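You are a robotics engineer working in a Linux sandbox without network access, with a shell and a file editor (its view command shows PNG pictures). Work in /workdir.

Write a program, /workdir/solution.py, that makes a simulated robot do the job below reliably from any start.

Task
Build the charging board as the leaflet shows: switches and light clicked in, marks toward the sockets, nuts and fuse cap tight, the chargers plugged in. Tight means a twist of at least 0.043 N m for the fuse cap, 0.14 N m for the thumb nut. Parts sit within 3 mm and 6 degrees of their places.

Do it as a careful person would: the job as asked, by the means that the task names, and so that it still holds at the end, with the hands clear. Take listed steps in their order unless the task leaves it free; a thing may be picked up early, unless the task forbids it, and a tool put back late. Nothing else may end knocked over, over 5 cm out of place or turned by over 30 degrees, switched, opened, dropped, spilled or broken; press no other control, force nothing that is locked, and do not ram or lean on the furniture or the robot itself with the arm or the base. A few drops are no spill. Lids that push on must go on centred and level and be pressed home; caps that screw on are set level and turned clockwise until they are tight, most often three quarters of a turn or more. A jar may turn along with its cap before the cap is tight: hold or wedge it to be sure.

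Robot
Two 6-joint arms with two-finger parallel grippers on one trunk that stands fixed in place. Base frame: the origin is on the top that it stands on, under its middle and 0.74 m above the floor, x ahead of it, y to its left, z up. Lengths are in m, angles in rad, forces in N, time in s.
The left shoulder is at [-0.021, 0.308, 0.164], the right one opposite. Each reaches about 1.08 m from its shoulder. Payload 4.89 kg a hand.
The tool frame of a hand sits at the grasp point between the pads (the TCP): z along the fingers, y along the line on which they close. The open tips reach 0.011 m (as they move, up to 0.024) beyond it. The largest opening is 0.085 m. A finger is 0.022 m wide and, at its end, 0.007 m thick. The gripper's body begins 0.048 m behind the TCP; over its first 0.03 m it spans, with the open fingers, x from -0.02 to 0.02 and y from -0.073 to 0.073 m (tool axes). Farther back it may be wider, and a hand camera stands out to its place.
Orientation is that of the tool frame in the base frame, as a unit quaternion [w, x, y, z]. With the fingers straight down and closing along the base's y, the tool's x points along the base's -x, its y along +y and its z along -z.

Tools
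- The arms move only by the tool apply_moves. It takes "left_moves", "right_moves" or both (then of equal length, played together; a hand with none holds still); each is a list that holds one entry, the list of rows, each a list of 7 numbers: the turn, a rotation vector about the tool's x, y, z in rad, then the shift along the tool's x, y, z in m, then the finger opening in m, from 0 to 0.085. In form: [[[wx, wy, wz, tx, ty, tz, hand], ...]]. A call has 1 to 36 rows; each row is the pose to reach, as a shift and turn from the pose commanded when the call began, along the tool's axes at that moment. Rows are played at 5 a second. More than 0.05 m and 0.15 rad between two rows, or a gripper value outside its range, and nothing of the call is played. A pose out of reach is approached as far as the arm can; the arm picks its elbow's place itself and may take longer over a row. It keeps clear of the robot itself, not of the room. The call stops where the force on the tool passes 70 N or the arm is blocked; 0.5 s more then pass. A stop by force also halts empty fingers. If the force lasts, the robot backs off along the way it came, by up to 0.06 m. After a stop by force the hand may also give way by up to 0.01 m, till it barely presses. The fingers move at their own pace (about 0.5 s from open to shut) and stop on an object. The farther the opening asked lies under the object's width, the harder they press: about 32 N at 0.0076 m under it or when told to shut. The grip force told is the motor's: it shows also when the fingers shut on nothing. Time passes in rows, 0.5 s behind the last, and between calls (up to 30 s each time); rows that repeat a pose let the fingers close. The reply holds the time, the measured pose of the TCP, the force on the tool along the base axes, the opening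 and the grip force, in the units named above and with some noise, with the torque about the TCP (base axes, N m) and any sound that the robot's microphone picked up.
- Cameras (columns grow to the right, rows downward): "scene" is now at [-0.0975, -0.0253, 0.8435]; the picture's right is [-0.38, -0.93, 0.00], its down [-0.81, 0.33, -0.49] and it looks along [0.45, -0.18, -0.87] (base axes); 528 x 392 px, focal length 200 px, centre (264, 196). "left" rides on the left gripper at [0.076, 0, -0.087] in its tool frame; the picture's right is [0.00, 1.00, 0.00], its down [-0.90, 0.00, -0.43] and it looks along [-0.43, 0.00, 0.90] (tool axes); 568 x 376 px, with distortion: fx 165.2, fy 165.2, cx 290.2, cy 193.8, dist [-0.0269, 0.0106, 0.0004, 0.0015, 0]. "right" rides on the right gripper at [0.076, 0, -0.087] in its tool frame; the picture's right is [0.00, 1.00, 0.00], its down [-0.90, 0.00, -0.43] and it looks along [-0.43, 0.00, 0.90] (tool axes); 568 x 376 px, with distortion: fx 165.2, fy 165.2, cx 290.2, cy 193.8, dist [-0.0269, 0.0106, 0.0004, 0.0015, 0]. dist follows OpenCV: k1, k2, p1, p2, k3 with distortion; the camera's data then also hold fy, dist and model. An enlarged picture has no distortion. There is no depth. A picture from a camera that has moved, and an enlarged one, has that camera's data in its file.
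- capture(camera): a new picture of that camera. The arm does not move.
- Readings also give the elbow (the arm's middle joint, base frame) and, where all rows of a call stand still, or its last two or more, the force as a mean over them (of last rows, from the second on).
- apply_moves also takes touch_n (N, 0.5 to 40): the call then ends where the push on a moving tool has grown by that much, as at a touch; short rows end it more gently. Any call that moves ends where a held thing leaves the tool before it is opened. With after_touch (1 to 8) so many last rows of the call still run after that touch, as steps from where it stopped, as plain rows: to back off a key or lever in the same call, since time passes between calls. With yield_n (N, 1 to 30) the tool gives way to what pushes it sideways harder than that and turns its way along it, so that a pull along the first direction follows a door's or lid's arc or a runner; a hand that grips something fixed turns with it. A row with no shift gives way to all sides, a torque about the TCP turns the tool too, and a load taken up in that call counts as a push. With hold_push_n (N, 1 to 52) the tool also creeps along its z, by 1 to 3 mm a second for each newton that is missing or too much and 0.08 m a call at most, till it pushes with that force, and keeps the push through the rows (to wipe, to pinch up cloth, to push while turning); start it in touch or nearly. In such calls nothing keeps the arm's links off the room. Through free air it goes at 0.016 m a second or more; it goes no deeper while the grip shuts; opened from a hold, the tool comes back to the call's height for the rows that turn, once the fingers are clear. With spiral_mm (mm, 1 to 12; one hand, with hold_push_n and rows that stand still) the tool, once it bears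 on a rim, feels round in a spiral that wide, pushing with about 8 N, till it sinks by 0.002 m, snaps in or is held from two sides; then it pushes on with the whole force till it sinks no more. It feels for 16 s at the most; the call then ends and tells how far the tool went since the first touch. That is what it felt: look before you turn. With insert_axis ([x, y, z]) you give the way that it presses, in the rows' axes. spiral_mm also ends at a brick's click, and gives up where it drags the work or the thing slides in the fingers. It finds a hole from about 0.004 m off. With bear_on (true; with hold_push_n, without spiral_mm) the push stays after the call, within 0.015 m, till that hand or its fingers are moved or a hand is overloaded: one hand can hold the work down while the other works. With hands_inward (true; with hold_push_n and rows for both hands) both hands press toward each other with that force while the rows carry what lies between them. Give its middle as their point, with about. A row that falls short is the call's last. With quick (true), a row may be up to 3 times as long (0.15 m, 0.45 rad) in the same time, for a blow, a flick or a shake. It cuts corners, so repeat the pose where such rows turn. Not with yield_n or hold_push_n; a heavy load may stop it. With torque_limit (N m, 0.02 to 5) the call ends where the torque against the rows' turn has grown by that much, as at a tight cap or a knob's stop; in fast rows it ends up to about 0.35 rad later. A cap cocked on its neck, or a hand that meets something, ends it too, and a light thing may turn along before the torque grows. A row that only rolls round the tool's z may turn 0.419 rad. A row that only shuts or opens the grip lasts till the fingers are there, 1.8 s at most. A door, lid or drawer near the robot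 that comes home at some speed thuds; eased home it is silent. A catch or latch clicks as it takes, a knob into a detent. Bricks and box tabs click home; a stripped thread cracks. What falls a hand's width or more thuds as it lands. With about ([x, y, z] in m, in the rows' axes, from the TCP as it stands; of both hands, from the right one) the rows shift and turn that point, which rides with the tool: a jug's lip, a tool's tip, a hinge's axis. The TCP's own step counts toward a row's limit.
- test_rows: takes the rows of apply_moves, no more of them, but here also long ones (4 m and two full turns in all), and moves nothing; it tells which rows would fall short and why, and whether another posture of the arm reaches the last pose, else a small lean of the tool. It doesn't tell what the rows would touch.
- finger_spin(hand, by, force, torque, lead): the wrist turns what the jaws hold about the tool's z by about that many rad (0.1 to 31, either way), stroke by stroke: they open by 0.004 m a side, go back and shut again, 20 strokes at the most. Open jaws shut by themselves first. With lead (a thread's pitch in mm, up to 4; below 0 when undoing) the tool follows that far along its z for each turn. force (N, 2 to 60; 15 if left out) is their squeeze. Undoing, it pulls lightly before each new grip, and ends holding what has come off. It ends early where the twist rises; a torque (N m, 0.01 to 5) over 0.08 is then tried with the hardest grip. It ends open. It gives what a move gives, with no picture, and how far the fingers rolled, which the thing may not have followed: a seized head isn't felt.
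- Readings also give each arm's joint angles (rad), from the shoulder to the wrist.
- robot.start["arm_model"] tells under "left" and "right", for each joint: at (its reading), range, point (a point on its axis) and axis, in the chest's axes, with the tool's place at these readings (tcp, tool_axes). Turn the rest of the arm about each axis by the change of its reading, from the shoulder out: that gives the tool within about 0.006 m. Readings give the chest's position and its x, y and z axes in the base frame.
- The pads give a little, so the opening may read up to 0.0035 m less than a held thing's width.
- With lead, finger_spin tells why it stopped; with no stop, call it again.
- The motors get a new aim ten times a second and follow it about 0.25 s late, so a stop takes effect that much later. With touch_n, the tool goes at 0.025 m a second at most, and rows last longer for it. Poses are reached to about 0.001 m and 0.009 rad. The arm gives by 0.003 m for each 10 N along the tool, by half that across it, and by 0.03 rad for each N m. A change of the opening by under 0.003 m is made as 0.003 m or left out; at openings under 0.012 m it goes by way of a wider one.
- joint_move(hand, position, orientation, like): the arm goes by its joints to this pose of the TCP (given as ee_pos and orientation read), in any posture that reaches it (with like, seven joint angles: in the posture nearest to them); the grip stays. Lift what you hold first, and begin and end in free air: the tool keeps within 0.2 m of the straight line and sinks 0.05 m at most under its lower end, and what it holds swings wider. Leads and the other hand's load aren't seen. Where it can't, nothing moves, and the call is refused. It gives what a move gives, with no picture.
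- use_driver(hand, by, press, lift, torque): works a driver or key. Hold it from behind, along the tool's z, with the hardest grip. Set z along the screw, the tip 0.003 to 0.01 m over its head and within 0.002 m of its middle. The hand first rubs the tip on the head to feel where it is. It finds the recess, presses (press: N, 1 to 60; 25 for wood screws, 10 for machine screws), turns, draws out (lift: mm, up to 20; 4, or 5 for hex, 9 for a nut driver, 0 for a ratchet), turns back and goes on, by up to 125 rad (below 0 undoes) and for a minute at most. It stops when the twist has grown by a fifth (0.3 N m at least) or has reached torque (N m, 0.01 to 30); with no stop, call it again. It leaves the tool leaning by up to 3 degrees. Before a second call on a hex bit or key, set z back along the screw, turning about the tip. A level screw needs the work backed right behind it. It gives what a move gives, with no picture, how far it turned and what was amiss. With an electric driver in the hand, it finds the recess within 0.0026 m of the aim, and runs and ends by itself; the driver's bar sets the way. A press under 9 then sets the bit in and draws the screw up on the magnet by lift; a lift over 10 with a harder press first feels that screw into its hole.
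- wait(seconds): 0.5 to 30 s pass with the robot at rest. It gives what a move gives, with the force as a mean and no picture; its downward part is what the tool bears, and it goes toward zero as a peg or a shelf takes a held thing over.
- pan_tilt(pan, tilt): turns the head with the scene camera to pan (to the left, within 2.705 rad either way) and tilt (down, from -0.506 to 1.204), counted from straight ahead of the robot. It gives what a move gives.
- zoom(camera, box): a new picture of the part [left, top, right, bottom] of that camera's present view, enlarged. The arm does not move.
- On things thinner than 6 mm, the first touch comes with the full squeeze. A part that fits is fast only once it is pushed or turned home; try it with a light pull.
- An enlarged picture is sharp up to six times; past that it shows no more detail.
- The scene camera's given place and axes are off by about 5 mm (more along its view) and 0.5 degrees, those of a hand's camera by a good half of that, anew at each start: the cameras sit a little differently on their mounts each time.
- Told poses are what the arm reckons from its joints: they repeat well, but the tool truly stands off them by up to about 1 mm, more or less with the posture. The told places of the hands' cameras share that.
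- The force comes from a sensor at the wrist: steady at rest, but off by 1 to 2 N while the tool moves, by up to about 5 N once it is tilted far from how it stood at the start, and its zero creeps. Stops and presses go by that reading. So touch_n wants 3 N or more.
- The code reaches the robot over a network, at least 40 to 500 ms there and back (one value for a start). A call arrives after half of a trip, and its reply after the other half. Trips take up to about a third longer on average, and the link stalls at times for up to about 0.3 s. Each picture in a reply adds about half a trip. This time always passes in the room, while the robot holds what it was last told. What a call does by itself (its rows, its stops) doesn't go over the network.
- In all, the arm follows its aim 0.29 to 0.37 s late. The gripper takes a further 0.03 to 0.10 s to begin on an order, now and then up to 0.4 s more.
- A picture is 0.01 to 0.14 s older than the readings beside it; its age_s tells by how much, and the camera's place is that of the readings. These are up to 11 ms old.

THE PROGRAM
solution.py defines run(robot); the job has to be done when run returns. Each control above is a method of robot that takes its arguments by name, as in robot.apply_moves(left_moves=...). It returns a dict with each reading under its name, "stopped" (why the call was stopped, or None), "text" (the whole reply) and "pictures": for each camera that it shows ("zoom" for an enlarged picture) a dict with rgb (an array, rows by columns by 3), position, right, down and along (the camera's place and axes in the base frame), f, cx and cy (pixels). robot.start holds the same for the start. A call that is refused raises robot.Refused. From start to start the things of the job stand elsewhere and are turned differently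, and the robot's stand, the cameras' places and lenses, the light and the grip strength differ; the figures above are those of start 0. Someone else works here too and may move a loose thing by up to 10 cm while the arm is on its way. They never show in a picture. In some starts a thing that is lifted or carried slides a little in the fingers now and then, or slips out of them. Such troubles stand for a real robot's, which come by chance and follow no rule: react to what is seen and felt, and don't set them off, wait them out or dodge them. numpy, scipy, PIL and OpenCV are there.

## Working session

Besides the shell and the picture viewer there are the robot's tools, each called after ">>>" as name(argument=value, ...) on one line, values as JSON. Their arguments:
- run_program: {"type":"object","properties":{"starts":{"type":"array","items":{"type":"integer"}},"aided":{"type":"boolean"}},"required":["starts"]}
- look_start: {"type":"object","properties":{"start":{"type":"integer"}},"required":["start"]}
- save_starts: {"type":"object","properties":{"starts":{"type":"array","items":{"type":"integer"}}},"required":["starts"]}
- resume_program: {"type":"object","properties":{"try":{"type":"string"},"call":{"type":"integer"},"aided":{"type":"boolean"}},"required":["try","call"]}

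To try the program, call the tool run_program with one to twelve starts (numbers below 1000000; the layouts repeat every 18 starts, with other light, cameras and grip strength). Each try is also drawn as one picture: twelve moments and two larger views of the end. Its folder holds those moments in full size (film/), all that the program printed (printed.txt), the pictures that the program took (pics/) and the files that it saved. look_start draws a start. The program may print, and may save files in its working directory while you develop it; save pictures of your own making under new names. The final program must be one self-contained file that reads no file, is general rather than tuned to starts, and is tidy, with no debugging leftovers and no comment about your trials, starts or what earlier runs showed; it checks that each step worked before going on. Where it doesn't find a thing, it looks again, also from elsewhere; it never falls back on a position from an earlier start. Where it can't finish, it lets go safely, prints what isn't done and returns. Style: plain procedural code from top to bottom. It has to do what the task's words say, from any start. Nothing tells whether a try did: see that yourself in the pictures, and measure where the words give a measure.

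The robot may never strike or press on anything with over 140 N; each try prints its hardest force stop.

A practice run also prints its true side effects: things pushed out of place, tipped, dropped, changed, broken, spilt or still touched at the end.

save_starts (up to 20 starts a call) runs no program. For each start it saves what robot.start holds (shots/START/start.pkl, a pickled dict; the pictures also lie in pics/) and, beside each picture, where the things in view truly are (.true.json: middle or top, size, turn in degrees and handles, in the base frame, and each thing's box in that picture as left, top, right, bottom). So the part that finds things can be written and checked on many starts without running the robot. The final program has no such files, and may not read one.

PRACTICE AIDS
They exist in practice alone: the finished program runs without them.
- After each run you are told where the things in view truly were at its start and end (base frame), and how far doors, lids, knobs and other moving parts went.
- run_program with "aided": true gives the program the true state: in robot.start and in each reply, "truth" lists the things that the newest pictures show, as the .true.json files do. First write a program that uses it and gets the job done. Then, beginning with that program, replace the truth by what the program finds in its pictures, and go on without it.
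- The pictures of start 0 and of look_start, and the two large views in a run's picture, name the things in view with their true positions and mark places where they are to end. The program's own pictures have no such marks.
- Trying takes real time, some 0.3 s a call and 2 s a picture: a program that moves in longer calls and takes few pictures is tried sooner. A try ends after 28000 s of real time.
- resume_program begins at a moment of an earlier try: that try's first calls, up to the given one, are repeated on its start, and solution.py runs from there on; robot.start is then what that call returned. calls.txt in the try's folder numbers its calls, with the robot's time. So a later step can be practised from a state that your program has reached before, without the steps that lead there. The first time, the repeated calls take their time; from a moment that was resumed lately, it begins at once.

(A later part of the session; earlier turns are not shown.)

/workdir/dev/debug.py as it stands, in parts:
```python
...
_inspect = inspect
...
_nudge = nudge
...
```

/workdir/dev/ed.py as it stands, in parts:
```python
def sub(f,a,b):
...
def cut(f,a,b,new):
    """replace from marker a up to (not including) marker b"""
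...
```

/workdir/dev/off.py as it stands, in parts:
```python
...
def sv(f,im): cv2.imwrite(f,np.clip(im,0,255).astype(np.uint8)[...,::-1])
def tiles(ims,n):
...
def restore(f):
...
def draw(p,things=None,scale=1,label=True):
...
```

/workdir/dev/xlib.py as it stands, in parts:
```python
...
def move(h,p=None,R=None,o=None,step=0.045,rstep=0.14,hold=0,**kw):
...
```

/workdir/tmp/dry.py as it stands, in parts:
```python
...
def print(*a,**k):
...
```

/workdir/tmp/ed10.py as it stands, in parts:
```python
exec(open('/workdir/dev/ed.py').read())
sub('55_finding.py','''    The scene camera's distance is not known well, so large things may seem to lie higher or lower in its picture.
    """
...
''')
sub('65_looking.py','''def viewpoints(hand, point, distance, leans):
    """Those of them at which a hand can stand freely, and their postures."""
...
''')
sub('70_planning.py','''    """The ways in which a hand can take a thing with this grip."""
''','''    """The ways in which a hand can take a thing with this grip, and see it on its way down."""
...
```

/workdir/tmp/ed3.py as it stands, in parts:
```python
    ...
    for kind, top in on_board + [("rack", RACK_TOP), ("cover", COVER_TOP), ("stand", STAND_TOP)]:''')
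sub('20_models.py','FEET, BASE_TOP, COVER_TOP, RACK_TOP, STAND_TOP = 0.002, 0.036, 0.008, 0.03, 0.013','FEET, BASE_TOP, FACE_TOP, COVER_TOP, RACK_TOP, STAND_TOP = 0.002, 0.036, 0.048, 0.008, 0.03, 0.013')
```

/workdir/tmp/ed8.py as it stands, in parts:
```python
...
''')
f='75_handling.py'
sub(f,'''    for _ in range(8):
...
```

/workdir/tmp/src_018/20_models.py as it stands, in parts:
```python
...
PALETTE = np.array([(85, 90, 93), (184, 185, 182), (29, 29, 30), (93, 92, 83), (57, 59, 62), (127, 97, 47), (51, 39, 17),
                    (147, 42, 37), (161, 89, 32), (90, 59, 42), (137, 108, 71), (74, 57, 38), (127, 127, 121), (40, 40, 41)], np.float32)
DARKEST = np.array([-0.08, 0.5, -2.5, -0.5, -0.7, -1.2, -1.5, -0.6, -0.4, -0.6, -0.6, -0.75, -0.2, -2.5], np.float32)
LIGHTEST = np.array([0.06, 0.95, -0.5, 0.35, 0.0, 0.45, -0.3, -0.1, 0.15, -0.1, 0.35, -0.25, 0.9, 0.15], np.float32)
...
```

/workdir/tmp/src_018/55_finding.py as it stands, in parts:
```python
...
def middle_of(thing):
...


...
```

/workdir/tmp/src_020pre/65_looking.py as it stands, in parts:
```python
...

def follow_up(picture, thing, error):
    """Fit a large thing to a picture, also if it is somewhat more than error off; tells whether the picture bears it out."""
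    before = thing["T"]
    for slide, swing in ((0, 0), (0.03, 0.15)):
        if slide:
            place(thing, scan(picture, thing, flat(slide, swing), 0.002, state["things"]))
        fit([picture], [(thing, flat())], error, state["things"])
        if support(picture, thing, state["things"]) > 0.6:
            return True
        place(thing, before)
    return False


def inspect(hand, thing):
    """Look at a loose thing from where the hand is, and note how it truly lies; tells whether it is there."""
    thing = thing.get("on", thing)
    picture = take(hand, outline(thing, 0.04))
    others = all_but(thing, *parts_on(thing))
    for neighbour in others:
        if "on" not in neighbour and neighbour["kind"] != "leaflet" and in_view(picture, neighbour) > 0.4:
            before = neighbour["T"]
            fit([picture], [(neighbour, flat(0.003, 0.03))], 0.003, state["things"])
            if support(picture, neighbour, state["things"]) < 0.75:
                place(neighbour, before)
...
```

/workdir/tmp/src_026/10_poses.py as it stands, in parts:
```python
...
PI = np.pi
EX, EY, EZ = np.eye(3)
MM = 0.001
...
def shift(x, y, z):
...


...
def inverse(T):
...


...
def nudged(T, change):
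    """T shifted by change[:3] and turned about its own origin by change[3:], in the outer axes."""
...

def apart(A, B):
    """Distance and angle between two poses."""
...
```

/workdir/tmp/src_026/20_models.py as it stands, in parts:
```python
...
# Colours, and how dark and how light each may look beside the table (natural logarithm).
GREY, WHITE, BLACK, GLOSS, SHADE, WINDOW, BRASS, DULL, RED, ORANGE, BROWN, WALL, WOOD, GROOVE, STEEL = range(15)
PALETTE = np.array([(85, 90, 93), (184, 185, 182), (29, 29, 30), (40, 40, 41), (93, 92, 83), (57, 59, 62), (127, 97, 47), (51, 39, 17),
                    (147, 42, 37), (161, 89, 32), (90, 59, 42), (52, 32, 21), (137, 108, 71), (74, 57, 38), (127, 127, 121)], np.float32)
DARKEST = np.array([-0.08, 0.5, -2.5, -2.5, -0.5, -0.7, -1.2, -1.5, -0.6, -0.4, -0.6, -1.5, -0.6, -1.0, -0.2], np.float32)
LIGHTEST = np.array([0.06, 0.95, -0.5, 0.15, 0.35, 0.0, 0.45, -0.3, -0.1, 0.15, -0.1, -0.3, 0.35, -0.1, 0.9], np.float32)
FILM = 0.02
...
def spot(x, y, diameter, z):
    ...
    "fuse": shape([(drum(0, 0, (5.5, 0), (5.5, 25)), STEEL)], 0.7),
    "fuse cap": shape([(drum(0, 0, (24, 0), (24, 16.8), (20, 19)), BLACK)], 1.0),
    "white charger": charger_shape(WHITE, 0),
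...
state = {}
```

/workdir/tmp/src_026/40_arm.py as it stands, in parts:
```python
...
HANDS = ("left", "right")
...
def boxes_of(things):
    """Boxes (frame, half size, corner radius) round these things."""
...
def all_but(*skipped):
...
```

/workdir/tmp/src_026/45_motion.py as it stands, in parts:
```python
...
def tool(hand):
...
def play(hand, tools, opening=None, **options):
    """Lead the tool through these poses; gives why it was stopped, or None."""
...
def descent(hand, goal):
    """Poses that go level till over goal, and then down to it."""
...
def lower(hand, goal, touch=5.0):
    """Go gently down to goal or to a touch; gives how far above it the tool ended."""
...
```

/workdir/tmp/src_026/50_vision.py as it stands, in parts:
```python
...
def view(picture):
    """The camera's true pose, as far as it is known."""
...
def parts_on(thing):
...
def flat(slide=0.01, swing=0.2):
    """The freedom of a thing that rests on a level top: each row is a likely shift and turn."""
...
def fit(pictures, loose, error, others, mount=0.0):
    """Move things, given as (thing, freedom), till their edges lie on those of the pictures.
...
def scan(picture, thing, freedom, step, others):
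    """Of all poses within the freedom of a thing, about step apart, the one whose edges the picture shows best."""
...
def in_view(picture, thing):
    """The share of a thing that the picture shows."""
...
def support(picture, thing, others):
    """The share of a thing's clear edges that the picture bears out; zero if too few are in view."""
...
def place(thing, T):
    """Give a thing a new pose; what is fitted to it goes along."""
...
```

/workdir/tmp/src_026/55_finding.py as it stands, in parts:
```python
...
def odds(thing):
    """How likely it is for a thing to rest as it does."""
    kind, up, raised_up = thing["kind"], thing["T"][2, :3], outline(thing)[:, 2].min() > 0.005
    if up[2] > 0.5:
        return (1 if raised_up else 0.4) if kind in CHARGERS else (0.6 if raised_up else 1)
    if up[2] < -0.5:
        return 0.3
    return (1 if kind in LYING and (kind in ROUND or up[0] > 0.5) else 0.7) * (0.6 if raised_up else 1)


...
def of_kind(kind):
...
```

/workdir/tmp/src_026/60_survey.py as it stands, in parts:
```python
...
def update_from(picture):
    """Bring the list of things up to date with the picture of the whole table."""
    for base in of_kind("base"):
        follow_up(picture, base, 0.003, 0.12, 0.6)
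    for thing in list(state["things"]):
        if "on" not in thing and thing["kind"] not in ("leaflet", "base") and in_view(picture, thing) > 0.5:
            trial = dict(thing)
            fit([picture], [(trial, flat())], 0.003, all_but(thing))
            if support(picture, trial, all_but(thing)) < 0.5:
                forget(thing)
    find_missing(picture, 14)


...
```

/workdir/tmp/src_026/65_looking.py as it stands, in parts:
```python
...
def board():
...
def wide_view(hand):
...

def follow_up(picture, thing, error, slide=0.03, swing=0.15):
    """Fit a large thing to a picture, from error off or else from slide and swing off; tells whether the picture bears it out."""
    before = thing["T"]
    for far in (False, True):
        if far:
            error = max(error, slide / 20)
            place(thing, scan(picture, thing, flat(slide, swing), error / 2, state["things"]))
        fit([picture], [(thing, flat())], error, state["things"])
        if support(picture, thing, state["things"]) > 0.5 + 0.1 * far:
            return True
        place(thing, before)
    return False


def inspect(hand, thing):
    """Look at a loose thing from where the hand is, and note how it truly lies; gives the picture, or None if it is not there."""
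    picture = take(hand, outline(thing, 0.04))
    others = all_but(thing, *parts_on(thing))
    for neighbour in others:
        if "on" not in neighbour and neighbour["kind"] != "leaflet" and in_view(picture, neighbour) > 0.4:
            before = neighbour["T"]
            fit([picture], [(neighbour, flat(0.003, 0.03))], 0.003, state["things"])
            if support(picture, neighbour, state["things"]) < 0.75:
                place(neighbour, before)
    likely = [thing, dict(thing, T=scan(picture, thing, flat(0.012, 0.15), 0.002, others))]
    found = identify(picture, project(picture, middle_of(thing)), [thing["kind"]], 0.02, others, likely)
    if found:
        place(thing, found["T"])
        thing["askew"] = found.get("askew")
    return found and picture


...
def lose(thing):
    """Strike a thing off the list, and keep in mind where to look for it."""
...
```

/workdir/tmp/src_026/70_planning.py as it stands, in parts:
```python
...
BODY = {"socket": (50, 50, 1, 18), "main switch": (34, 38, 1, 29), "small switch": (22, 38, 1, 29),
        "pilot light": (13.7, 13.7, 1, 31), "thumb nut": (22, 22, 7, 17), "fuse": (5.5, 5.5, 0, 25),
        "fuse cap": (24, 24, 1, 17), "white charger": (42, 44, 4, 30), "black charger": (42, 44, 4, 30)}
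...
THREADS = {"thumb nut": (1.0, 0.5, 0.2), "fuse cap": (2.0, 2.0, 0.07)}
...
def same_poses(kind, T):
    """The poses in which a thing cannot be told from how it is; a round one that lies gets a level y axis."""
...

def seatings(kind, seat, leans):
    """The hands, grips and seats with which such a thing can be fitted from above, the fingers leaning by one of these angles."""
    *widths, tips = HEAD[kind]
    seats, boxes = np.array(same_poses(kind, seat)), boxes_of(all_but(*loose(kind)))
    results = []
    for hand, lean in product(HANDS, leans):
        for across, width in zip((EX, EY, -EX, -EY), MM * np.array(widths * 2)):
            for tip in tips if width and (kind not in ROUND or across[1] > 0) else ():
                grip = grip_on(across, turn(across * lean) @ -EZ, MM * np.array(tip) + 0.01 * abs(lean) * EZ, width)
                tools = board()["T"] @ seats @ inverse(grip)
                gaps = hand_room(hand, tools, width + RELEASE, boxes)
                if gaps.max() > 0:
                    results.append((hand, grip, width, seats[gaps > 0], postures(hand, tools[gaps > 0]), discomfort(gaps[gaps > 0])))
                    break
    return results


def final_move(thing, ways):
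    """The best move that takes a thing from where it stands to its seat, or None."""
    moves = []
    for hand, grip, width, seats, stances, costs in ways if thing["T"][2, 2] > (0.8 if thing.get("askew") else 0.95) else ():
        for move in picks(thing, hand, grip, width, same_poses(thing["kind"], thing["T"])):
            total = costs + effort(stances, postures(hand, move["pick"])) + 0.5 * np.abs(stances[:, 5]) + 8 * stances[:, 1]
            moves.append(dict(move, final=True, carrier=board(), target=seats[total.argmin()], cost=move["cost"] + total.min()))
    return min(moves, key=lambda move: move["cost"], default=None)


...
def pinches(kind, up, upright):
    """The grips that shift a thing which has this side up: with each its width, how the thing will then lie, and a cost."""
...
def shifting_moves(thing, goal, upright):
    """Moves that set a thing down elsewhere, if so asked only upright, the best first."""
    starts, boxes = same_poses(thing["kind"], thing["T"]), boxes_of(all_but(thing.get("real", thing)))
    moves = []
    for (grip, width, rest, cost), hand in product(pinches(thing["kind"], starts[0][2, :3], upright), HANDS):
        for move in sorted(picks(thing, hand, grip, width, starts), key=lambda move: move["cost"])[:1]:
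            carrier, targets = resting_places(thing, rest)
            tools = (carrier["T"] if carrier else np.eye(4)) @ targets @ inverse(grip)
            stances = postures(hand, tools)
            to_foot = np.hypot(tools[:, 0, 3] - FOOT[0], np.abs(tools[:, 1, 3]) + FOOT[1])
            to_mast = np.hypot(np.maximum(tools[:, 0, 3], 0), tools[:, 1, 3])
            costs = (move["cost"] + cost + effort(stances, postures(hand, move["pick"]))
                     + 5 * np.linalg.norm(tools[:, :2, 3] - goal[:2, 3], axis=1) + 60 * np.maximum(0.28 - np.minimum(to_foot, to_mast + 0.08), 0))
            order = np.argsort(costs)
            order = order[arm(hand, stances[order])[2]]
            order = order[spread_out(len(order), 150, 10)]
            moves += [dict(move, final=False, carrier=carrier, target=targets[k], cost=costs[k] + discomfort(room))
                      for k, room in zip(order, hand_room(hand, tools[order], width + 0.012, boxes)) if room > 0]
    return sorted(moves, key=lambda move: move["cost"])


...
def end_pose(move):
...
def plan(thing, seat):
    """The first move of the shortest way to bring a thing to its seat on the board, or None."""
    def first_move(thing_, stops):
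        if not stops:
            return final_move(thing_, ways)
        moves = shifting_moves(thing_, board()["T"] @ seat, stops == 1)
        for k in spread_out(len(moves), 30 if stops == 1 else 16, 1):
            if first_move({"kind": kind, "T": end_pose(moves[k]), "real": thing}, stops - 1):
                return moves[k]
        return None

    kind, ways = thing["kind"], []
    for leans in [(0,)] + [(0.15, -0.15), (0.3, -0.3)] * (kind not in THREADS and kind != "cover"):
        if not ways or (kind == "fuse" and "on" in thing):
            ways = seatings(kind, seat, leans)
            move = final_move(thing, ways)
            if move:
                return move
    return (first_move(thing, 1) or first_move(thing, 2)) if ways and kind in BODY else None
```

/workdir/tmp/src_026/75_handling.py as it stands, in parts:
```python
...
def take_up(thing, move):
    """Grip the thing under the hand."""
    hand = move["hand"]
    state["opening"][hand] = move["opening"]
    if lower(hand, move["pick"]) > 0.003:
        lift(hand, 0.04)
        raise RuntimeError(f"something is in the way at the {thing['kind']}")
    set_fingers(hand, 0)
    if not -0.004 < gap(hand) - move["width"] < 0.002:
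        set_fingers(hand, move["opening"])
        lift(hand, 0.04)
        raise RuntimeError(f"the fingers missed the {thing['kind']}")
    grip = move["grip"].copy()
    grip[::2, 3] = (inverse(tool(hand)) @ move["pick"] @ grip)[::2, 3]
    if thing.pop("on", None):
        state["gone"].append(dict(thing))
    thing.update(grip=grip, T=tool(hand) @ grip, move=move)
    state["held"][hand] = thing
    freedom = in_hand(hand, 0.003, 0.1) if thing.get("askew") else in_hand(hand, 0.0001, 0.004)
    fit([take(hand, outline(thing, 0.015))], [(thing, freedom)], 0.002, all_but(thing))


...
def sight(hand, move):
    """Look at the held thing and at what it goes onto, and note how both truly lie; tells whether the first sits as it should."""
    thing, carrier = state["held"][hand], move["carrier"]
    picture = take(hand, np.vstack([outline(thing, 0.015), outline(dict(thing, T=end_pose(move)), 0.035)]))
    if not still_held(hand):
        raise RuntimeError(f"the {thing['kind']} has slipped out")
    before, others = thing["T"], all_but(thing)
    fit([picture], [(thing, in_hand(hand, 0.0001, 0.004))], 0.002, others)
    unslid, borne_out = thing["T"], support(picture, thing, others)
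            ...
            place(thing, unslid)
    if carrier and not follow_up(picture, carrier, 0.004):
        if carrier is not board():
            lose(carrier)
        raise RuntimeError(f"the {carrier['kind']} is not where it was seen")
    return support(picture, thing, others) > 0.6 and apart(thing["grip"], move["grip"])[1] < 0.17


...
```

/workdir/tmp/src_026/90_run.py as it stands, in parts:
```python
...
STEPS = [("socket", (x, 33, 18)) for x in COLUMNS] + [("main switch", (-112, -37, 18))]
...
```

```bash
cd /workdir && cat > tmp/ed11.py <<'EOF'
exec(open('/workdir/dev/ed.py').read())
cut('65_looking.py','def follow_up(','def inspect(','''def follow_up(picture, thing, error):
    """Fit a large thing to a picture, from error off, unless that fails; gives the share of its edges that are borne out."""
    before = thing["T"]
    fit([picture], [(thing, flat())], error, state["things"])
    borne_out = support(picture, thing, state["things"])
    if borne_out < 0.5:
        place(thing, before)
    return borne_out


def relocate(picture, thing):
    """Find a large thing in a wide picture, where it was or where it has been moved to; tells whether it is there."""
    near, far = follow_up(picture, thing, 0.004), 0.0
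    if near < 0.85:
        before = thing["T"]
        place(thing, scan(picture, thing, flat(0.11, 0.4), 0.004, state["things"]))
        far = follow_up(picture, thing, 0.006)
        if far < max(near, 0.6):
            place(thing, before)
    return max(near, far) > 0.6


''')
sub('60_survey.py','follow_up(picture, base, 0.003, 0.12, 0.6)','relocate(picture, base)')
sub('75_handling.py','''    if carrier and not follow_up(picture, carrier, 0.004):
        if carrier is not board():
            lose(carrier)
        raise RuntimeError(f"the {carrier['kind']} is not where it was seen")
''','''    if carrier and follow_up(picture, carrier, 0.004) < 0.72:
        if not relocate(wide_view(hand), carrier):
            if carrier is not board():
                lose(carrier)
            raise RuntimeError(f"the {carrier['kind']} is not where it was seen")
        follow_up(picture, carrier, 0.002)
''')
sub('75_handling.py','''    """Grip the thing under the hand."""
    hand = move["hand"]
    state["opening"][hand] = move["opening"]
    if lower(hand, move["pick"]) > 0.003:
''','''    """Grip the thing under the hand; onto one that lies askew, the fingers go the last bit along their own length."""
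    hand, pick = move["hand"], move["pick"]
    outside = pick @ shift(0, 0, -0.015 if thing.get("askew") else 0)
    play(hand, descent(hand, outside) + [pick], move["opening"], touch_n=5.0)
    if tool(hand)[2, 3] - pick[2, 3] > 0.003:
''')
sub('75_handling.py','(inverse(tool(hand)) @ move["pick"] @ grip)','(inverse(tool(hand)) @ pick @ grip)')
sub('70_planning.py','(0.8 if thing.get("askew") else 0.95)','(0.65 if thing.get("askew") else 0.95)')
sub('70_planning.py','''    """Moves that set a thing down elsewhere, if so asked only upright, the best first."""
    starts, boxes = same_poses(thing["kind"], thing["T"]), boxes_of(all_but(thing.get("real", thing)))
    moves = []
    for (grip, width, rest, cost), hand in product(pinches(thing["kind"], starts[0][2, :3], upright), HANDS):
''','''    """Moves that set a thing down elsewhere, if so asked only upright, the best first; one askew may be taken square to its faces."""
    starts, boxes = same_poses(thing["kind"], thing["T"]), boxes_of(all_but(thing.get("real", thing)))
    up, moves = starts[0][2, :3], []
    ups = [up, np.sign(up) * np.eye(3)[np.abs(up).argmax()]] if thing.get("askew") and np.abs(up).max() < 0.98 else [up]
    for (grip, width, rest, cost), hand in product((pinch for up in ups for pinch in pinches(thing["kind"], up, upright)), HANDS):
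''')
sub('20_models.py','GREY, WHITE, BLACK, GLOSS, SHADE, WINDOW, BRASS, DULL, RED, ORANGE, BROWN, WALL, WOOD, GROOVE, STEEL = range(15)','GREY, WHITE, BLACK, GLOSS, SHADE, WINDOW, BRASS, DULL, RED, ORANGE, BROWN, WALL, WOOD, GROOVE, STEEL, BORE = range(16)')
sub('20_models.py','(74, 57, 38), (127, 127, 121)], np.float32)','(74, 57, 38), (127, 127, 121),\n                    (8, 8, 8)], np.float32)')
sub('20_models.py','-0.6, -1.0, -0.2], np.float32)','-0.6, -1.0, -0.2, -2.5], np.float32)')
sub('20_models.py','0.35, -0.1, 0.9], np.float32)','0.35, -0.1, 0.9, -1.0], np.float32)')
sub('20_models.py','(20, 19)), BLACK)], 1.0)','(20, 19)), BLACK), (spot(0, 0, 17.5, -FILM), BORE)], 1.0)')
sub('55_finding.py','''    if up[2] < -0.5:
        return 0.3
''','''    if up[2] < -0.5:
        return 1 if kind == "fuse cap" and kind in state["astray"] else 0.3
''')
EOF
python tmp/ed11.py; export OMP_NUM_THREADS=1 OPENBLAS_NUM_THREADS=1; cat > tmp/t66.py <<'EOF'
exec(open('/workdir/dev/off.py').read())
cv2.setNumThreads(1)
def ds(m): return m and (m["hand"], "FINAL" if m["final"] else end_pose(m)[:3, 3].round(3).tolist(), "tilt %.0f" % np.degrees(np.arccos(-m["pick"][2, 2].clip(-1, 1))), "o %.0f w %.0f"%(m['opening']*1e3,m['width']*1e3), "cost %.1f" % m["cost"])
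fs=sorted(glob.glob('runs/02[56]_start*/*_inspect.pkl')); ims=[]
for f in fs:
    d=restore(f); th=d['before'][d['index']]
    if th['kind']!='fuse cap': continue
    state['things']=list(d['before']); p=d['picture']; state['astray'].add('fuse cap')
    take=lambda *a:p
    t=time.time(); ok=inspect(p['camera'],th); 
    tr=[x['tilt'] for x in d['truth'] or [] if x['name']=='fuse cap']
    print(f[5:-12],bool(ok),middle_of(th),th['T'][2,:3].round(2),'sup %.2f'%support(p,th,state['things']),th.get('askew'),'true tilt',tr,'%.0fs'%(time.time()-t),ds(plan(th,shift(-.115,.033,.045))),flush=True)
    if th['T'][2,2]<0: ims.append(draw(p,[th],label=False))
sv('tmp/a.png',tiles(ims[:4],2))
EOF
cat > tmp/t67.py <<'EOF'
exec(open('/workdir/dev/off.py').read())
cv2.setNumThreads(1)
def ds(m): return m and (m["hand"], "FINAL" if m["final"] else end_pose(m)[:3, 3].round(3).tolist(), "tilt %.0f" % np.degrees(np.arccos(-m["pick"][2, 2].clip(-1, 1))), "o %.0f w %.0f"%(m['opening']*1e3,m['width']*1e3), "cost %.1f" % m["cost"])
for f in sorted(glob.glob('runs/026_start*/*_nudge.pkl')):
    d=restore(f); th=state['things'][d['index']]; seat=[s for k,s in STEPS if k==th['kind']][-1]; t=time.time()
    print(f[5:-10],th['kind'],middle_of(th),th['T'][2,:3].round(2),ds(plan(th,shift(*MM*np.array(seat)))),'%.1fs'%(time.time()-t),flush=True)
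EOF
python tmp/t66.py > tmp/a.txt 2>&1 & python tmp/t67.py; wait; cat tmp/a.txt
```

```text
026_start64/0149 socket [ 0.4705 -0.4068  0.0496] [-0.39  0.39  0.83] None 2.7s
026_start64/0169 socket [ 0.4706 -0.4068  0.0492] [-0.38  0.39  0.84] None 2.7s
026_start64/0172 socket [ 0.4706 -0.4068  0.0494] [-0.39  0.39  0.83] None 2.7s
026_start64/0175 socket [ 0.4704 -0.4069  0.0492] [-0.38  0.39  0.83] None 2.9s
026_start69/0225 main switch [ 0.235  -0.2706  0.0475] [-0.45  0.36  0.82] None 3.0s
026_start69/0280 main switch [ 0.235  -0.2707  0.0476] [-0.45  0.36  0.82] None 3.0s
026_start69/0283 main switch [ 0.2351 -0.2703  0.0475] [-0.45  0.36  0.82] None 3.0s
026_start69/0286 main switch [ 0.2352 -0.2704  0.0476] [-0.45  0.36  0.82] None 3.0s
026_start69/0652 thumb nut [ 0.502  -0.3446  0.011 ] [1. 0. 0.] None 0.5s
026_start69/0787 fuse cap [ 0.1778 -0.3745  0.012 ] [ 1. -0.  0.] None 0.6s
026_start69/0809 fuse cap [ 0.177  -0.3747  0.012 ] [ 1. -0.  0.] None 0.5s
025_start55/0411 True [ 0.6784 -0.3274  0.0095] [0. 0. 1.] sup 0.97 None true tilt [] 0s ('right', 'FINAL', 'tilt 0', 'o 40 w 24', 'cost 4.2')
025_start57/0498 True [ 0.2481 -0.4053  0.0095] [0. 0. 1.] sup 0.97 None true tilt [] 0s ('left', 'FINAL', 'tilt 0', 'o 40 w 24', 'cost 7.2')
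025_start59/0404 True [ 0.5944 -0.4752  0.0095] [0. 0. 1.] sup 0.99 None true tilt [] 0s ('right', 'FINAL', 'tilt 0', 'o 40 w 24', 'cost 4.2')
025_start60/0425 True [ 0.6346 -0.6586  0.0095] [0. 0. 1.] sup 1.00 None true tilt [] 0s ('right', 'FINAL', 'tilt 0', 'o 40 w 24', 'cost 4.9')
026_start64/0534 True [ 0.2224 -0.4945  0.0095] [0. 0. 1.] sup 0.90 None true tilt [0] 0s ('right', [0.34, -0.48, 0.0], 'tilt 29', 'o 40 w 24', 'cost 0.6')
026_start64/0547 True [ 0.3398 -0.4797  0.0095] [0. 0. 1.] sup 1.00 False true tilt [0] 0s ('right', 'FINAL', 'tilt 0', 'o 40 w 24', 'cost 4.4')
026_start64/0564 True [ 0.382  -0.2854  0.0558] [-0.06 -0.27 -0.96] sup 0.99 True true tilt [163] 5s ('right', [0.42, -0.2, 0.012], 'tilt 50', 'o 40 w 24', 'cost 1.6')
026_start64/0567 True [ 0.3826 -0.2858  0.0554] [-0.25 -0.13 -0.96] sup 0.95 True true tilt [163] 2s ('right', [0.46, -0.24, 0.012], 'tilt 46', 'o 40 w 24', 'cost 1.9')
026_start64/0594 True [ 0.3824 -0.2862  0.0557] [ 0.27 -0.12 -0.96] sup 0.97 True true tilt [163] 1s ('right', [0.42, -0.2, 0.012], 'tilt 47', 'o 40 w 24', 'cost 1.5')
026_start64/0597 True [ 0.3828 -0.286   0.056 ] [ 0.29 -0.12 -0.95] sup 0.93 True true tilt [163] 1s ('right', [0.42, -0.2, 0.012], 'tilt 46', 'o 40 w 24', 'cost 1.3')
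026_start64/0600 True [ 0.3825 -0.286   0.0555] [ 0.26 -0.13 -0.96] sup 0.96 True true tilt [163] 2s ('right', [0.42, -0.2, 0.012], 'tilt 47', 'o 40 w 24', 'cost 1.5')
026_start64/0630 True [ 0.3829 -0.2858  0.0554] [ 0.29  0.04 -0.96] sup 0.95 True true tilt [162] 1s ('right', [0.42, -0.2, 0.012], 'tilt 47', 'o 40 w 24', 'cost 1.8')
026_start64/0660 True [ 0.3829 -0.2846  0.0555] [-0.1  -0.25 -0.96] sup 0.96 True true tilt [164] 5s ('right', [0.42, -0.2, 0.012], 'tilt 48', 'o 40 w 24', 'cost 1.5')
026_start69/0770 True [ 0.2978 -0.5136  0.0095] [0. 0. 1.] sup 0.98 None true tilt [0] 0s ('right', 'FINAL', 'tilt 0', 'o 40 w 24', 'cost 5.4')
026_start69/0787 True [ 0.1778 -0.3745  0.012 ] [ 1. -0.  0.] sup 0.98 None true tilt [90] 0s None
026_start69/0809 True [ 0.177  -0.3747  0.012 ] [ 1. -0.  0.] sup 0.96 None true tilt [90] 0s None
026_start69/0822 True [ 0.1992 -0.4218  0.012 ] [ 1. -0.  0.] sup 0.96 None true tilt [89] 0s ('right', [0.34, -0.52, 0.012], 'tilt 46', 'o 40 w 24', 'cost 0.4')
026_start69/0837 True [ 0.3365 -0.5096  0.012 ] [1. 0. 0.] sup 0.99 False true tilt [90] 0s ('left', [0.34, -0.16, 0.0], 'tilt 30', 'o 40 w 24', 'cost 2.0')
026_start69/0852 True [ 0.3403 -0.1595  0.0095] [0. 0. 1.] sup 1.00 None true tilt [0] 0s ('right', 'FINAL', 'tilt 0', 'o 40 w 24', 'cost 3.2')
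026_start69/0867 True [ 0.3404 -0.1607  0.0095] [0. 0. 1.] sup 0.96 None true tilt [0] 0s ('right', 'FINAL', 'tilt 0', 'o 40 w 24', 'cost 3.0')
026_start69/0882 True [ 0.3407 -0.1617  0.0094] [ 0. -0.  1.] sup 0.99 None true tilt [0] 0s ('right', 'FINAL', 'tilt 0', 'o 40 w 24', 'cost 2.9')
026_start70/0545 True [0.2558 0.1229 0.0095] [0. 0. 1.] sup 0.99 None true tilt [0] 0s ('left', 'FINAL', 'tilt 0', 'o 40 w 24', 'cost 5.5')
```

```bash
cd /workdir && cat > tmp/ed12.py <<'EOF'
exec(open('/workdir/dev/ed.py').read())
sub('70_planning.py','''def seatings(kind, seat, leans):
    """The hands, grips and seats with which such a thing can be fitted from above, the fingers leaning by one of these angles."""
''','''def seatings(kind, seat, leans, shallower=0.0):
    """The hands, grips and seats with which such a thing can be fitted from above, the fingers leaning by one of these angles."""
''')
sub('70_planning.py','MM * np.array(tip) + 0.01 * abs(lean) * EZ, width)','MM * np.array(tip) + (0.01 * abs(lean) + shallower) * EZ, width)')
sub('70_planning.py','''    return (first_move(thing, 1) or first_move(thing, 2)) if ways and kind in BODY else None
''','''    move = (first_move(thing, 1) or first_move(thing, 2)) if ways and kind in BODY else None
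    for shallower in (0.002, 0.004) if thing.get("askew") and kind not in THREADS else ():
        move = move or final_move(thing, seatings(kind, seat, (0, 0.2, -0.2), shallower))
    return move
''')
EOF
python tmp/ed12.py; export OMP_NUM_THREADS=1 OPENBLAS_NUM_THREADS=1; cat > tmp/t68.py <<'EOF'
exec(open('/workdir/dev/off.py').read())
cv2.setNumThreads(1)
rng=np.random.default_rng(1)
fs=sorted(glob.glob('runs/026_start70/*_wide.pkl')+glob.glob('runs/025_start*/*_wide.pkl')+glob.glob('runs/023_start4[79]/*_wide.pkl'))
for f in fs[::2]:
    d=restore(f); p=d['picture']
    for kind in ('base','rack'):
        if not of_kind(kind): continue
        th=of_kind(kind)[0]
        if in_view(p,th)<0.4 or np.linalg.norm((view(p)[:3,3]-middle_of(th))[:2])>0.2: continue
        s0=follow_up(p,th,0.004); T0=th['T']; out=[]
        if s0<0.6: continue
        for k in range(2):
            a,dd=rng.uniform(0,2*PI),rng.uniform(0.03,0.1)
            place(th,T0@shift(0.06,0.01,0) if k==0 else nudged(T0,np.array([dd*np.cos(a),dd*np.sin(a),0,0,0,rng.normal(0,0.15)])))
            t=time.time(); ok=relocate(p,th); out.append('%s err %.1f %.0fs'%(ok,apart(th['T'],T0)[0]*1e3,time.time()-t)); place(th,T0)
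        print(f[5:-9],kind,len(parts_on(th)),'sup %.2f'%s0,*out,flush=True)
EOF
timeout 560 python tmp/t68.py > tmp/a.txt 2>&1 & python tmp/t67.py; wait; cat tmp/a.txt
```

```text
026_start64/0149 socket [ 0.4705 -0.4068  0.0496] [-0.39  0.39  0.83] ('right', 'FINAL', 'tilt 27', 'o 60 w 44', 'cost 5.8') 3.1s
026_start64/0169 socket [ 0.4706 -0.4068  0.0492] [-0.38  0.39  0.84] ('right', 'FINAL', 'tilt 26', 'o 60 w 44', 'cost 5.2') 3.0s
026_start64/0172 socket [ 0.4706 -0.4068  0.0494] [-0.39  0.39  0.83] ('right', 'FINAL', 'tilt 27', 'o 60 w 44', 'cost 5.7') 3.0s
026_start64/0175 socket [ 0.4704 -0.4069  0.0492] [-0.38  0.39  0.83] ('right', 'FINAL', 'tilt 27', 'o 60 w 44', 'cost 5.7') 3.0s
026_start69/0225 main switch [ 0.235  -0.2706  0.0475] [-0.45  0.36  0.82] ('left', 'FINAL', 'tilt 29', 'o 50 w 34', 'cost 9.0') 3.3s
026_start69/0280 main switch [ 0.235  -0.2707  0.0476] [-0.45  0.36  0.82] ('left', 'FINAL', 'tilt 29', 'o 50 w 34', 'cost 8.9') 3.3s
026_start69/0283 main switch [ 0.2351 -0.2703  0.0475] [-0.45  0.36  0.82] ('left', 'FINAL', 'tilt 29', 'o 50 w 34', 'cost 9.0') 3.3s
026_start69/0286 main switch [ 0.2352 -0.2704  0.0476] [-0.45  0.36  0.82] ('left', 'FINAL', 'tilt 29', 'o 50 w 34', 'cost 8.9') 3.2s
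026_start69/0652 thumb nut [ 0.502  -0.3446  0.011 ] [1. 0. 0.] None 0.5s
026_start69/0787 fuse cap [ 0.1778 -0.3745  0.012 ] [ 1. -0.  0.] None 0.5s
026_start69/0809 fuse cap [ 0.177  -0.3747  0.012 ] [ 1. -0.  0.] None 0.5s
023_start47/0172 base 2 sup 0.98 True err 0.0 7s True err 0.0 7s
023_start47/0241 base 3 sup 0.95 True err 0.0 7s True err 0.0 6s
023_start47/0479 base 8 sup 0.93 True err 0.0 6s True err 0.0 6s
023_start47/0509 rack 0 sup 0.93 True err 40.7 2s True err 0.3 2s
023_start47/0567 base 8 sup 0.94 True err 0.1 6s True err 0.1 6s
023_start49/0087 base 1 sup 0.98 True err 0.0 6s True err 0.0 6s
023_start49/0176 base 3 sup 0.98 True err 0.0 7s True err 0.0 6s
023_start49/0351 base 6 sup 0.95 True err 0.0 6s True err 0.0 7s
025_start59/0458 rack 0 sup 0.87 False err 60.8 2s False err 88.8 3s
026_start70/0109 base 1 sup 1.00 True err 0.0 6s True err 0.0 6s
026_start70/0675 base 17 sup 0.76 True err 0.0 8s True err 0.0 8s
```

```bash
cd /workdir && ls && wc -l src/*.py && cat build.sh && ls runs | tail -20
```

```text
__pycache__
build.sh
dev
pics
runs
shots
solution.py
src
start0
tmp
    65 src/10_poses.py
   145 src/20_models.py
   207 src/40_arm.py
   279 src/45_motion.py
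   285 src/50_vision.py
   341 src/55_finding.py
   132 src/60_survey.py
   201 src/65_looking.py
   210 src/70_planning.py
   170 src/75_handling.py
   109 src/80_fitting.py
    74 src/90_run.py
  2218 total
#!/bin/bash
# build.sh            -> final solution.py ; build.sh dev/a.py dev/b.py -> dev build with these appended
cd /workdir; cat src/*.py "$@" > solution.py; python -m py_compile solution.py && wc -l solution.py
022_start0
022_start1
022_start2
022_start3
023_start47
023_start48
023_start49
023_start53
024_start54
024_start58
024_start62
024_start63
025_start55
025_start57
025_start59
025_start60
026_start56
026_start64
026_start69
026_start70
```

```bash
cd /workdir && cat src/65_looking.py
```

```text
# ---------------------------------------------------------------- looking closely

DOWN = spin(EY, PI)


def board():
    return of_kind("base")[0]


def pointing(point, distance, leans):
    """Tool poses that point down at a place from this distance, leaning by these angles."""
    turns = np.arange(12) * PI / 6
    return np.array([pose(point) @ spin(EZ, a) @ spin(EY, lean) @ DOWN @ spin(EZ, b) @ shift(0, 0, -distance)
                     for lean in leans for a in turns for b in (turns[::3] if lean else [0])])


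def sees(hand, tools, point):
    """For each pose of a hand, whether its camera sees a point past the mast."""
    eyes = (tools @ state["eye"][hand])[:, None, :3, 3]
    rays = eyes + (point - eyes) * np.linspace(0, 0.8, 24)[:, None]
    return box_gaps(np.pad(rays, ((0, 0), (0, 0), (0, 1))), MAST) > 0.003


def viewpoints(hand, point, distance, leans):
    """Those of them at which a hand can stand freely and see the place, and their postures."""
    tools = pointing(point, distance, leans)
    tools = tools[sees(hand, tools, point)]
    gaps = transit_slack(hand, postures(hand, tools), hand_balls(WIDEST), boxes_of(state["things"]), stump(other(hand)))
    return tools[gaps > 0.001], postures(hand, tools[gaps > 0.001])


def reconcile(pictures, top):
    """Shift the board, and the camera on its mount, till the pictures agree on where the board is."""
    camera, terms, offsets = pictures[0]["camera"], [np.diag([0.01, 0.01, 0.3, 0.3, 0.3])], [np.zeros(5)]
    for picture in pictures:
        T = view(picture)
        ray = middle_of(top) - T[:3, 3]
        terms.append(np.hstack([np.eye(2), np.outer(ray[:2] / ray[2], T[2, :3]) - T[:2, :3]]))
        offsets.append((scan(picture, top, flat(0.04, 0.03), 0.003, parts_on(top)) - top["T"])[:2, 3])
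    change = np.linalg.lstsq(np.vstack(terms), np.concatenate(offsets), rcond=None)[0]
    place(top, shift(*change[:2], 0) @ top["T"])
    state["mount"][camera] = state["mount"][camera] @ pose(change[2:])
    for error in (0.012, 0.008, 0.004):
        fit(pictures, [(top, flat())], error, state["things"], mount=0.003)


def adjust_camera(hand):
    """Find how a hand's camera truly sits on its mount, from several views of the board."""
    top, pictures, taken = board(), [], []
    for x, lean in ((-0.12, 0.0), (0.12, 0.45), (0.0, 0.45), (-0.12, 0.45)):
        tools, stances = viewpoints(hand, carry(top["T"], (x, 0, 0.02)), 0.16, (lean, 0.6))
        if len(tools):
            novelty = [min([apart(T, before)[1] for before in taken] + [1.6]) for T in tools]
            taken.append(tools[np.argmin(effort(stances, posture(hand)) - 3 * np.array(novelty) - 3 * (-tools[:, 2, 2] > 0.85))])
            travel(hand, taken[-1])
            pictures.append(take(hand, outline(top, 0.02)))
    if len(pictures) < 2:
        raise RuntimeError(f"the {hand} hand cannot look at the board")
    before = top["T"]
    reconcile(pictures, top)
    if min(support(picture, top, state["things"]) for picture in pictures) < 0.7:
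        place(top, before)
        state["mount"][hand] = np.eye(4)
        raise RuntimeError("the views of the board do not agree")
    state["adjusted"].append(hand)
    if len(state["adjusted"]) == 1 and apart(top["T"], before)[0] < 0.025:
        adjust_scene(top["T"] @ inverse(before))


def adjust_scene(change):
    """Set the scene camera right, and all that it showed, now that the base has been shifted to its true place."""
    picture, base = state["overview"], board()
    state["mount"]["scene"] = inverse(picture["told"]) @ change @ view(picture)
    rest = [thing for thing in all_but(base) if "on" not in thing]
    for thing in rest:
        place(thing, change @ thing["T"])
    fit([picture], [(base, flat(0, 0))] + [(thing, flat()) for thing in rest if thing["kind"] != "leaflet"], 0.003, state["things"], mount=0.003)


def wide_view(hand):
    return take(hand, carry(tool(hand) @ state["eye"][hand], [(-1, -1, 0.1), (1, 1, 0.1)]))


def follow_up(picture, thing, error):
    """Fit a large thing to a picture, from error off, unless that fails; gives the share of its edges that are borne out."""
    before = thing["T"]
    fit([picture], [(thing, flat())], error, state["things"])
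    borne_out = support(picture, thing, state["things"])
    if borne_out < 0.5:
        place(thing, before)
    return borne_out


def relocate(picture, thing):
    """Find a large thing in a wide picture, where it was or where it has been moved to; tells whether it is there."""
    near, far = follow_up(picture, thing, 0.004), 0.0
    if near < 0.85:
        before = thing["T"]
        place(thing, scan(picture, thing, flat(0.11, 0.4), 0.004, state["things"]))
        far = follow_up(picture, thing, 0.006)
        if far < max(near, 0.6):
            place(thing, before)
    return max(near, far) > 0.6


def inspect(hand, thing):
    """Look at a loose thing from where the hand is, and note how it truly lies; gives the picture, or None if it is not there."""
    picture = take(hand, outline(thing, 0.04))
    others = all_but(thing, *parts_on(thing))
    for neighbour in others:
        if "on" not in neighbour and neighbour["kind"] != "leaflet" and in_view(picture, neighbour) > 0.4:
            before = neighbour["T"]
            fit([picture], [(neighbour, flat(0.003, 0.03))], 0.003, state["things"])
            if support(picture, neighbour, state["things"]) < 0.75:
                place(neighbour, before)
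    likely = [thing, dict(thing, T=scan(picture, thing, flat(0.012, 0.15), 0.002, others))]
    found = identify(picture, project(picture, middle_of(thing)), [thing["kind"]], 0.02, others, likely)
    if found:
        place(thing, found["T"])
        thing["askew"] = found.get("askew")
    return found and picture


def loose(kind):
    """The known things of a kind that are not on the board."""
    return [thing for thing in of_kind(kind) if thing.get("on", thing)["kind"] != "base" or kind == "base"]


def best_view(point, distance, unlike=()):
    """The hand that is best placed to look at a place, and its pose for that, which is to differ from the poses unlike."""
    views = [(effort(stance, posture(hand)) + 5 * T[2, 2] + 10 * (hand not in state["adjusted"])
              - 5 * min([apart(T, before)[1] for before in unlike] + [1.5]), hand, T)
             for hand in HANDS for T, stance in zip(*viewpoints(hand, point, distance, (0, 0.5)))]
    if not views:
        raise RuntimeError("no hand gets a view of the place")
    return min(views, key=lambda choice: choice[0])[1:]


def go_over(point, unlike=()):
    """Bring a hand's camera over a place on the table; gives the hand."""
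    hand, goal = best_view(point * (1, 1, 0), 0.16, unlike)
    if of_kind("base") and hand not in state["adjusted"]:
        attempt(adjust_camera, hand)
    state["opening"][hand] = WIDEST
    travel(hand, goal)
    return hand


def look_round(point):
    """Note what is new round a place."""
    find_missing(wide_view(go_over(point)), 6)


def comb(hand, kind, point):
    """Look in an enlarged picture for a missing part near a point; on the board it stands out too little for a wide one."""
    picture = take(hand, point + 0.11 * np.array([EX, -EX, EY, -EY]))
    found = identify(picture, project(picture, point), [kind], 0.065, state["things"])
    state["things"] += [found] if found else []


def retrace(thing):
    """Look for a thing where it was lost, from several sides; and, if it was lost there, all over the board."""
    kind, point, taken = thing["kind"], middle_of(thing) * (1, 1, 0) + 0.03 * EZ, []
    points = [point] * (3 if thing.get("fell") else 1)
    for base in of_kind("base") if thing.get("fell") else ():
        if np.all(np.abs(carry(inverse(base["T"]), point)[:2]) < (0.25, 0.14)):
            points += list(carry(base["T"], [(x, 0, 0.05) for x in (-0.11, 0, 0.11)]))
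    for point in points:
        if missing(kind):
            hand = go_over(point, taken[-2:])
            taken.append(tool(hand))
            if kind in BODY:
                comb(hand, kind, point)
            find_missing(wide_view(hand), 6)


def lose(thing):
    """Strike a thing off the list, and keep in mind where to look for it."""
    state["lost"].append(thing)
    if thing["kind"] in FITS:
        state["astray"].add(thing["kind"])
    forget(thing)


def search(kind):
    """Look for all that was lost where it was lost; and if no loose thing of this kind is known, over the whole table,
    then closely from place to place. Tells whether one is known."""
    while state["lost"]:
        attempt(retrace, state["lost"].pop())
    for _ in range(2):
        if not loose(kind):
            attempt(survey)
    if not loose(kind) and "overview" in state:
        spots = table_spots(0.16, 0.05)
        middle = np.mean([thing["T"][:3, 3] for thing in state["things"]] or spots, axis=0)
        for point in spots[np.argsort(np.linalg.norm(spots - middle, axis=1) - 0.25 * hidden(spots))][:24]:
            if not loose(kind):
                attempt(look_round, point)
    return bool(loose(kind))
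```

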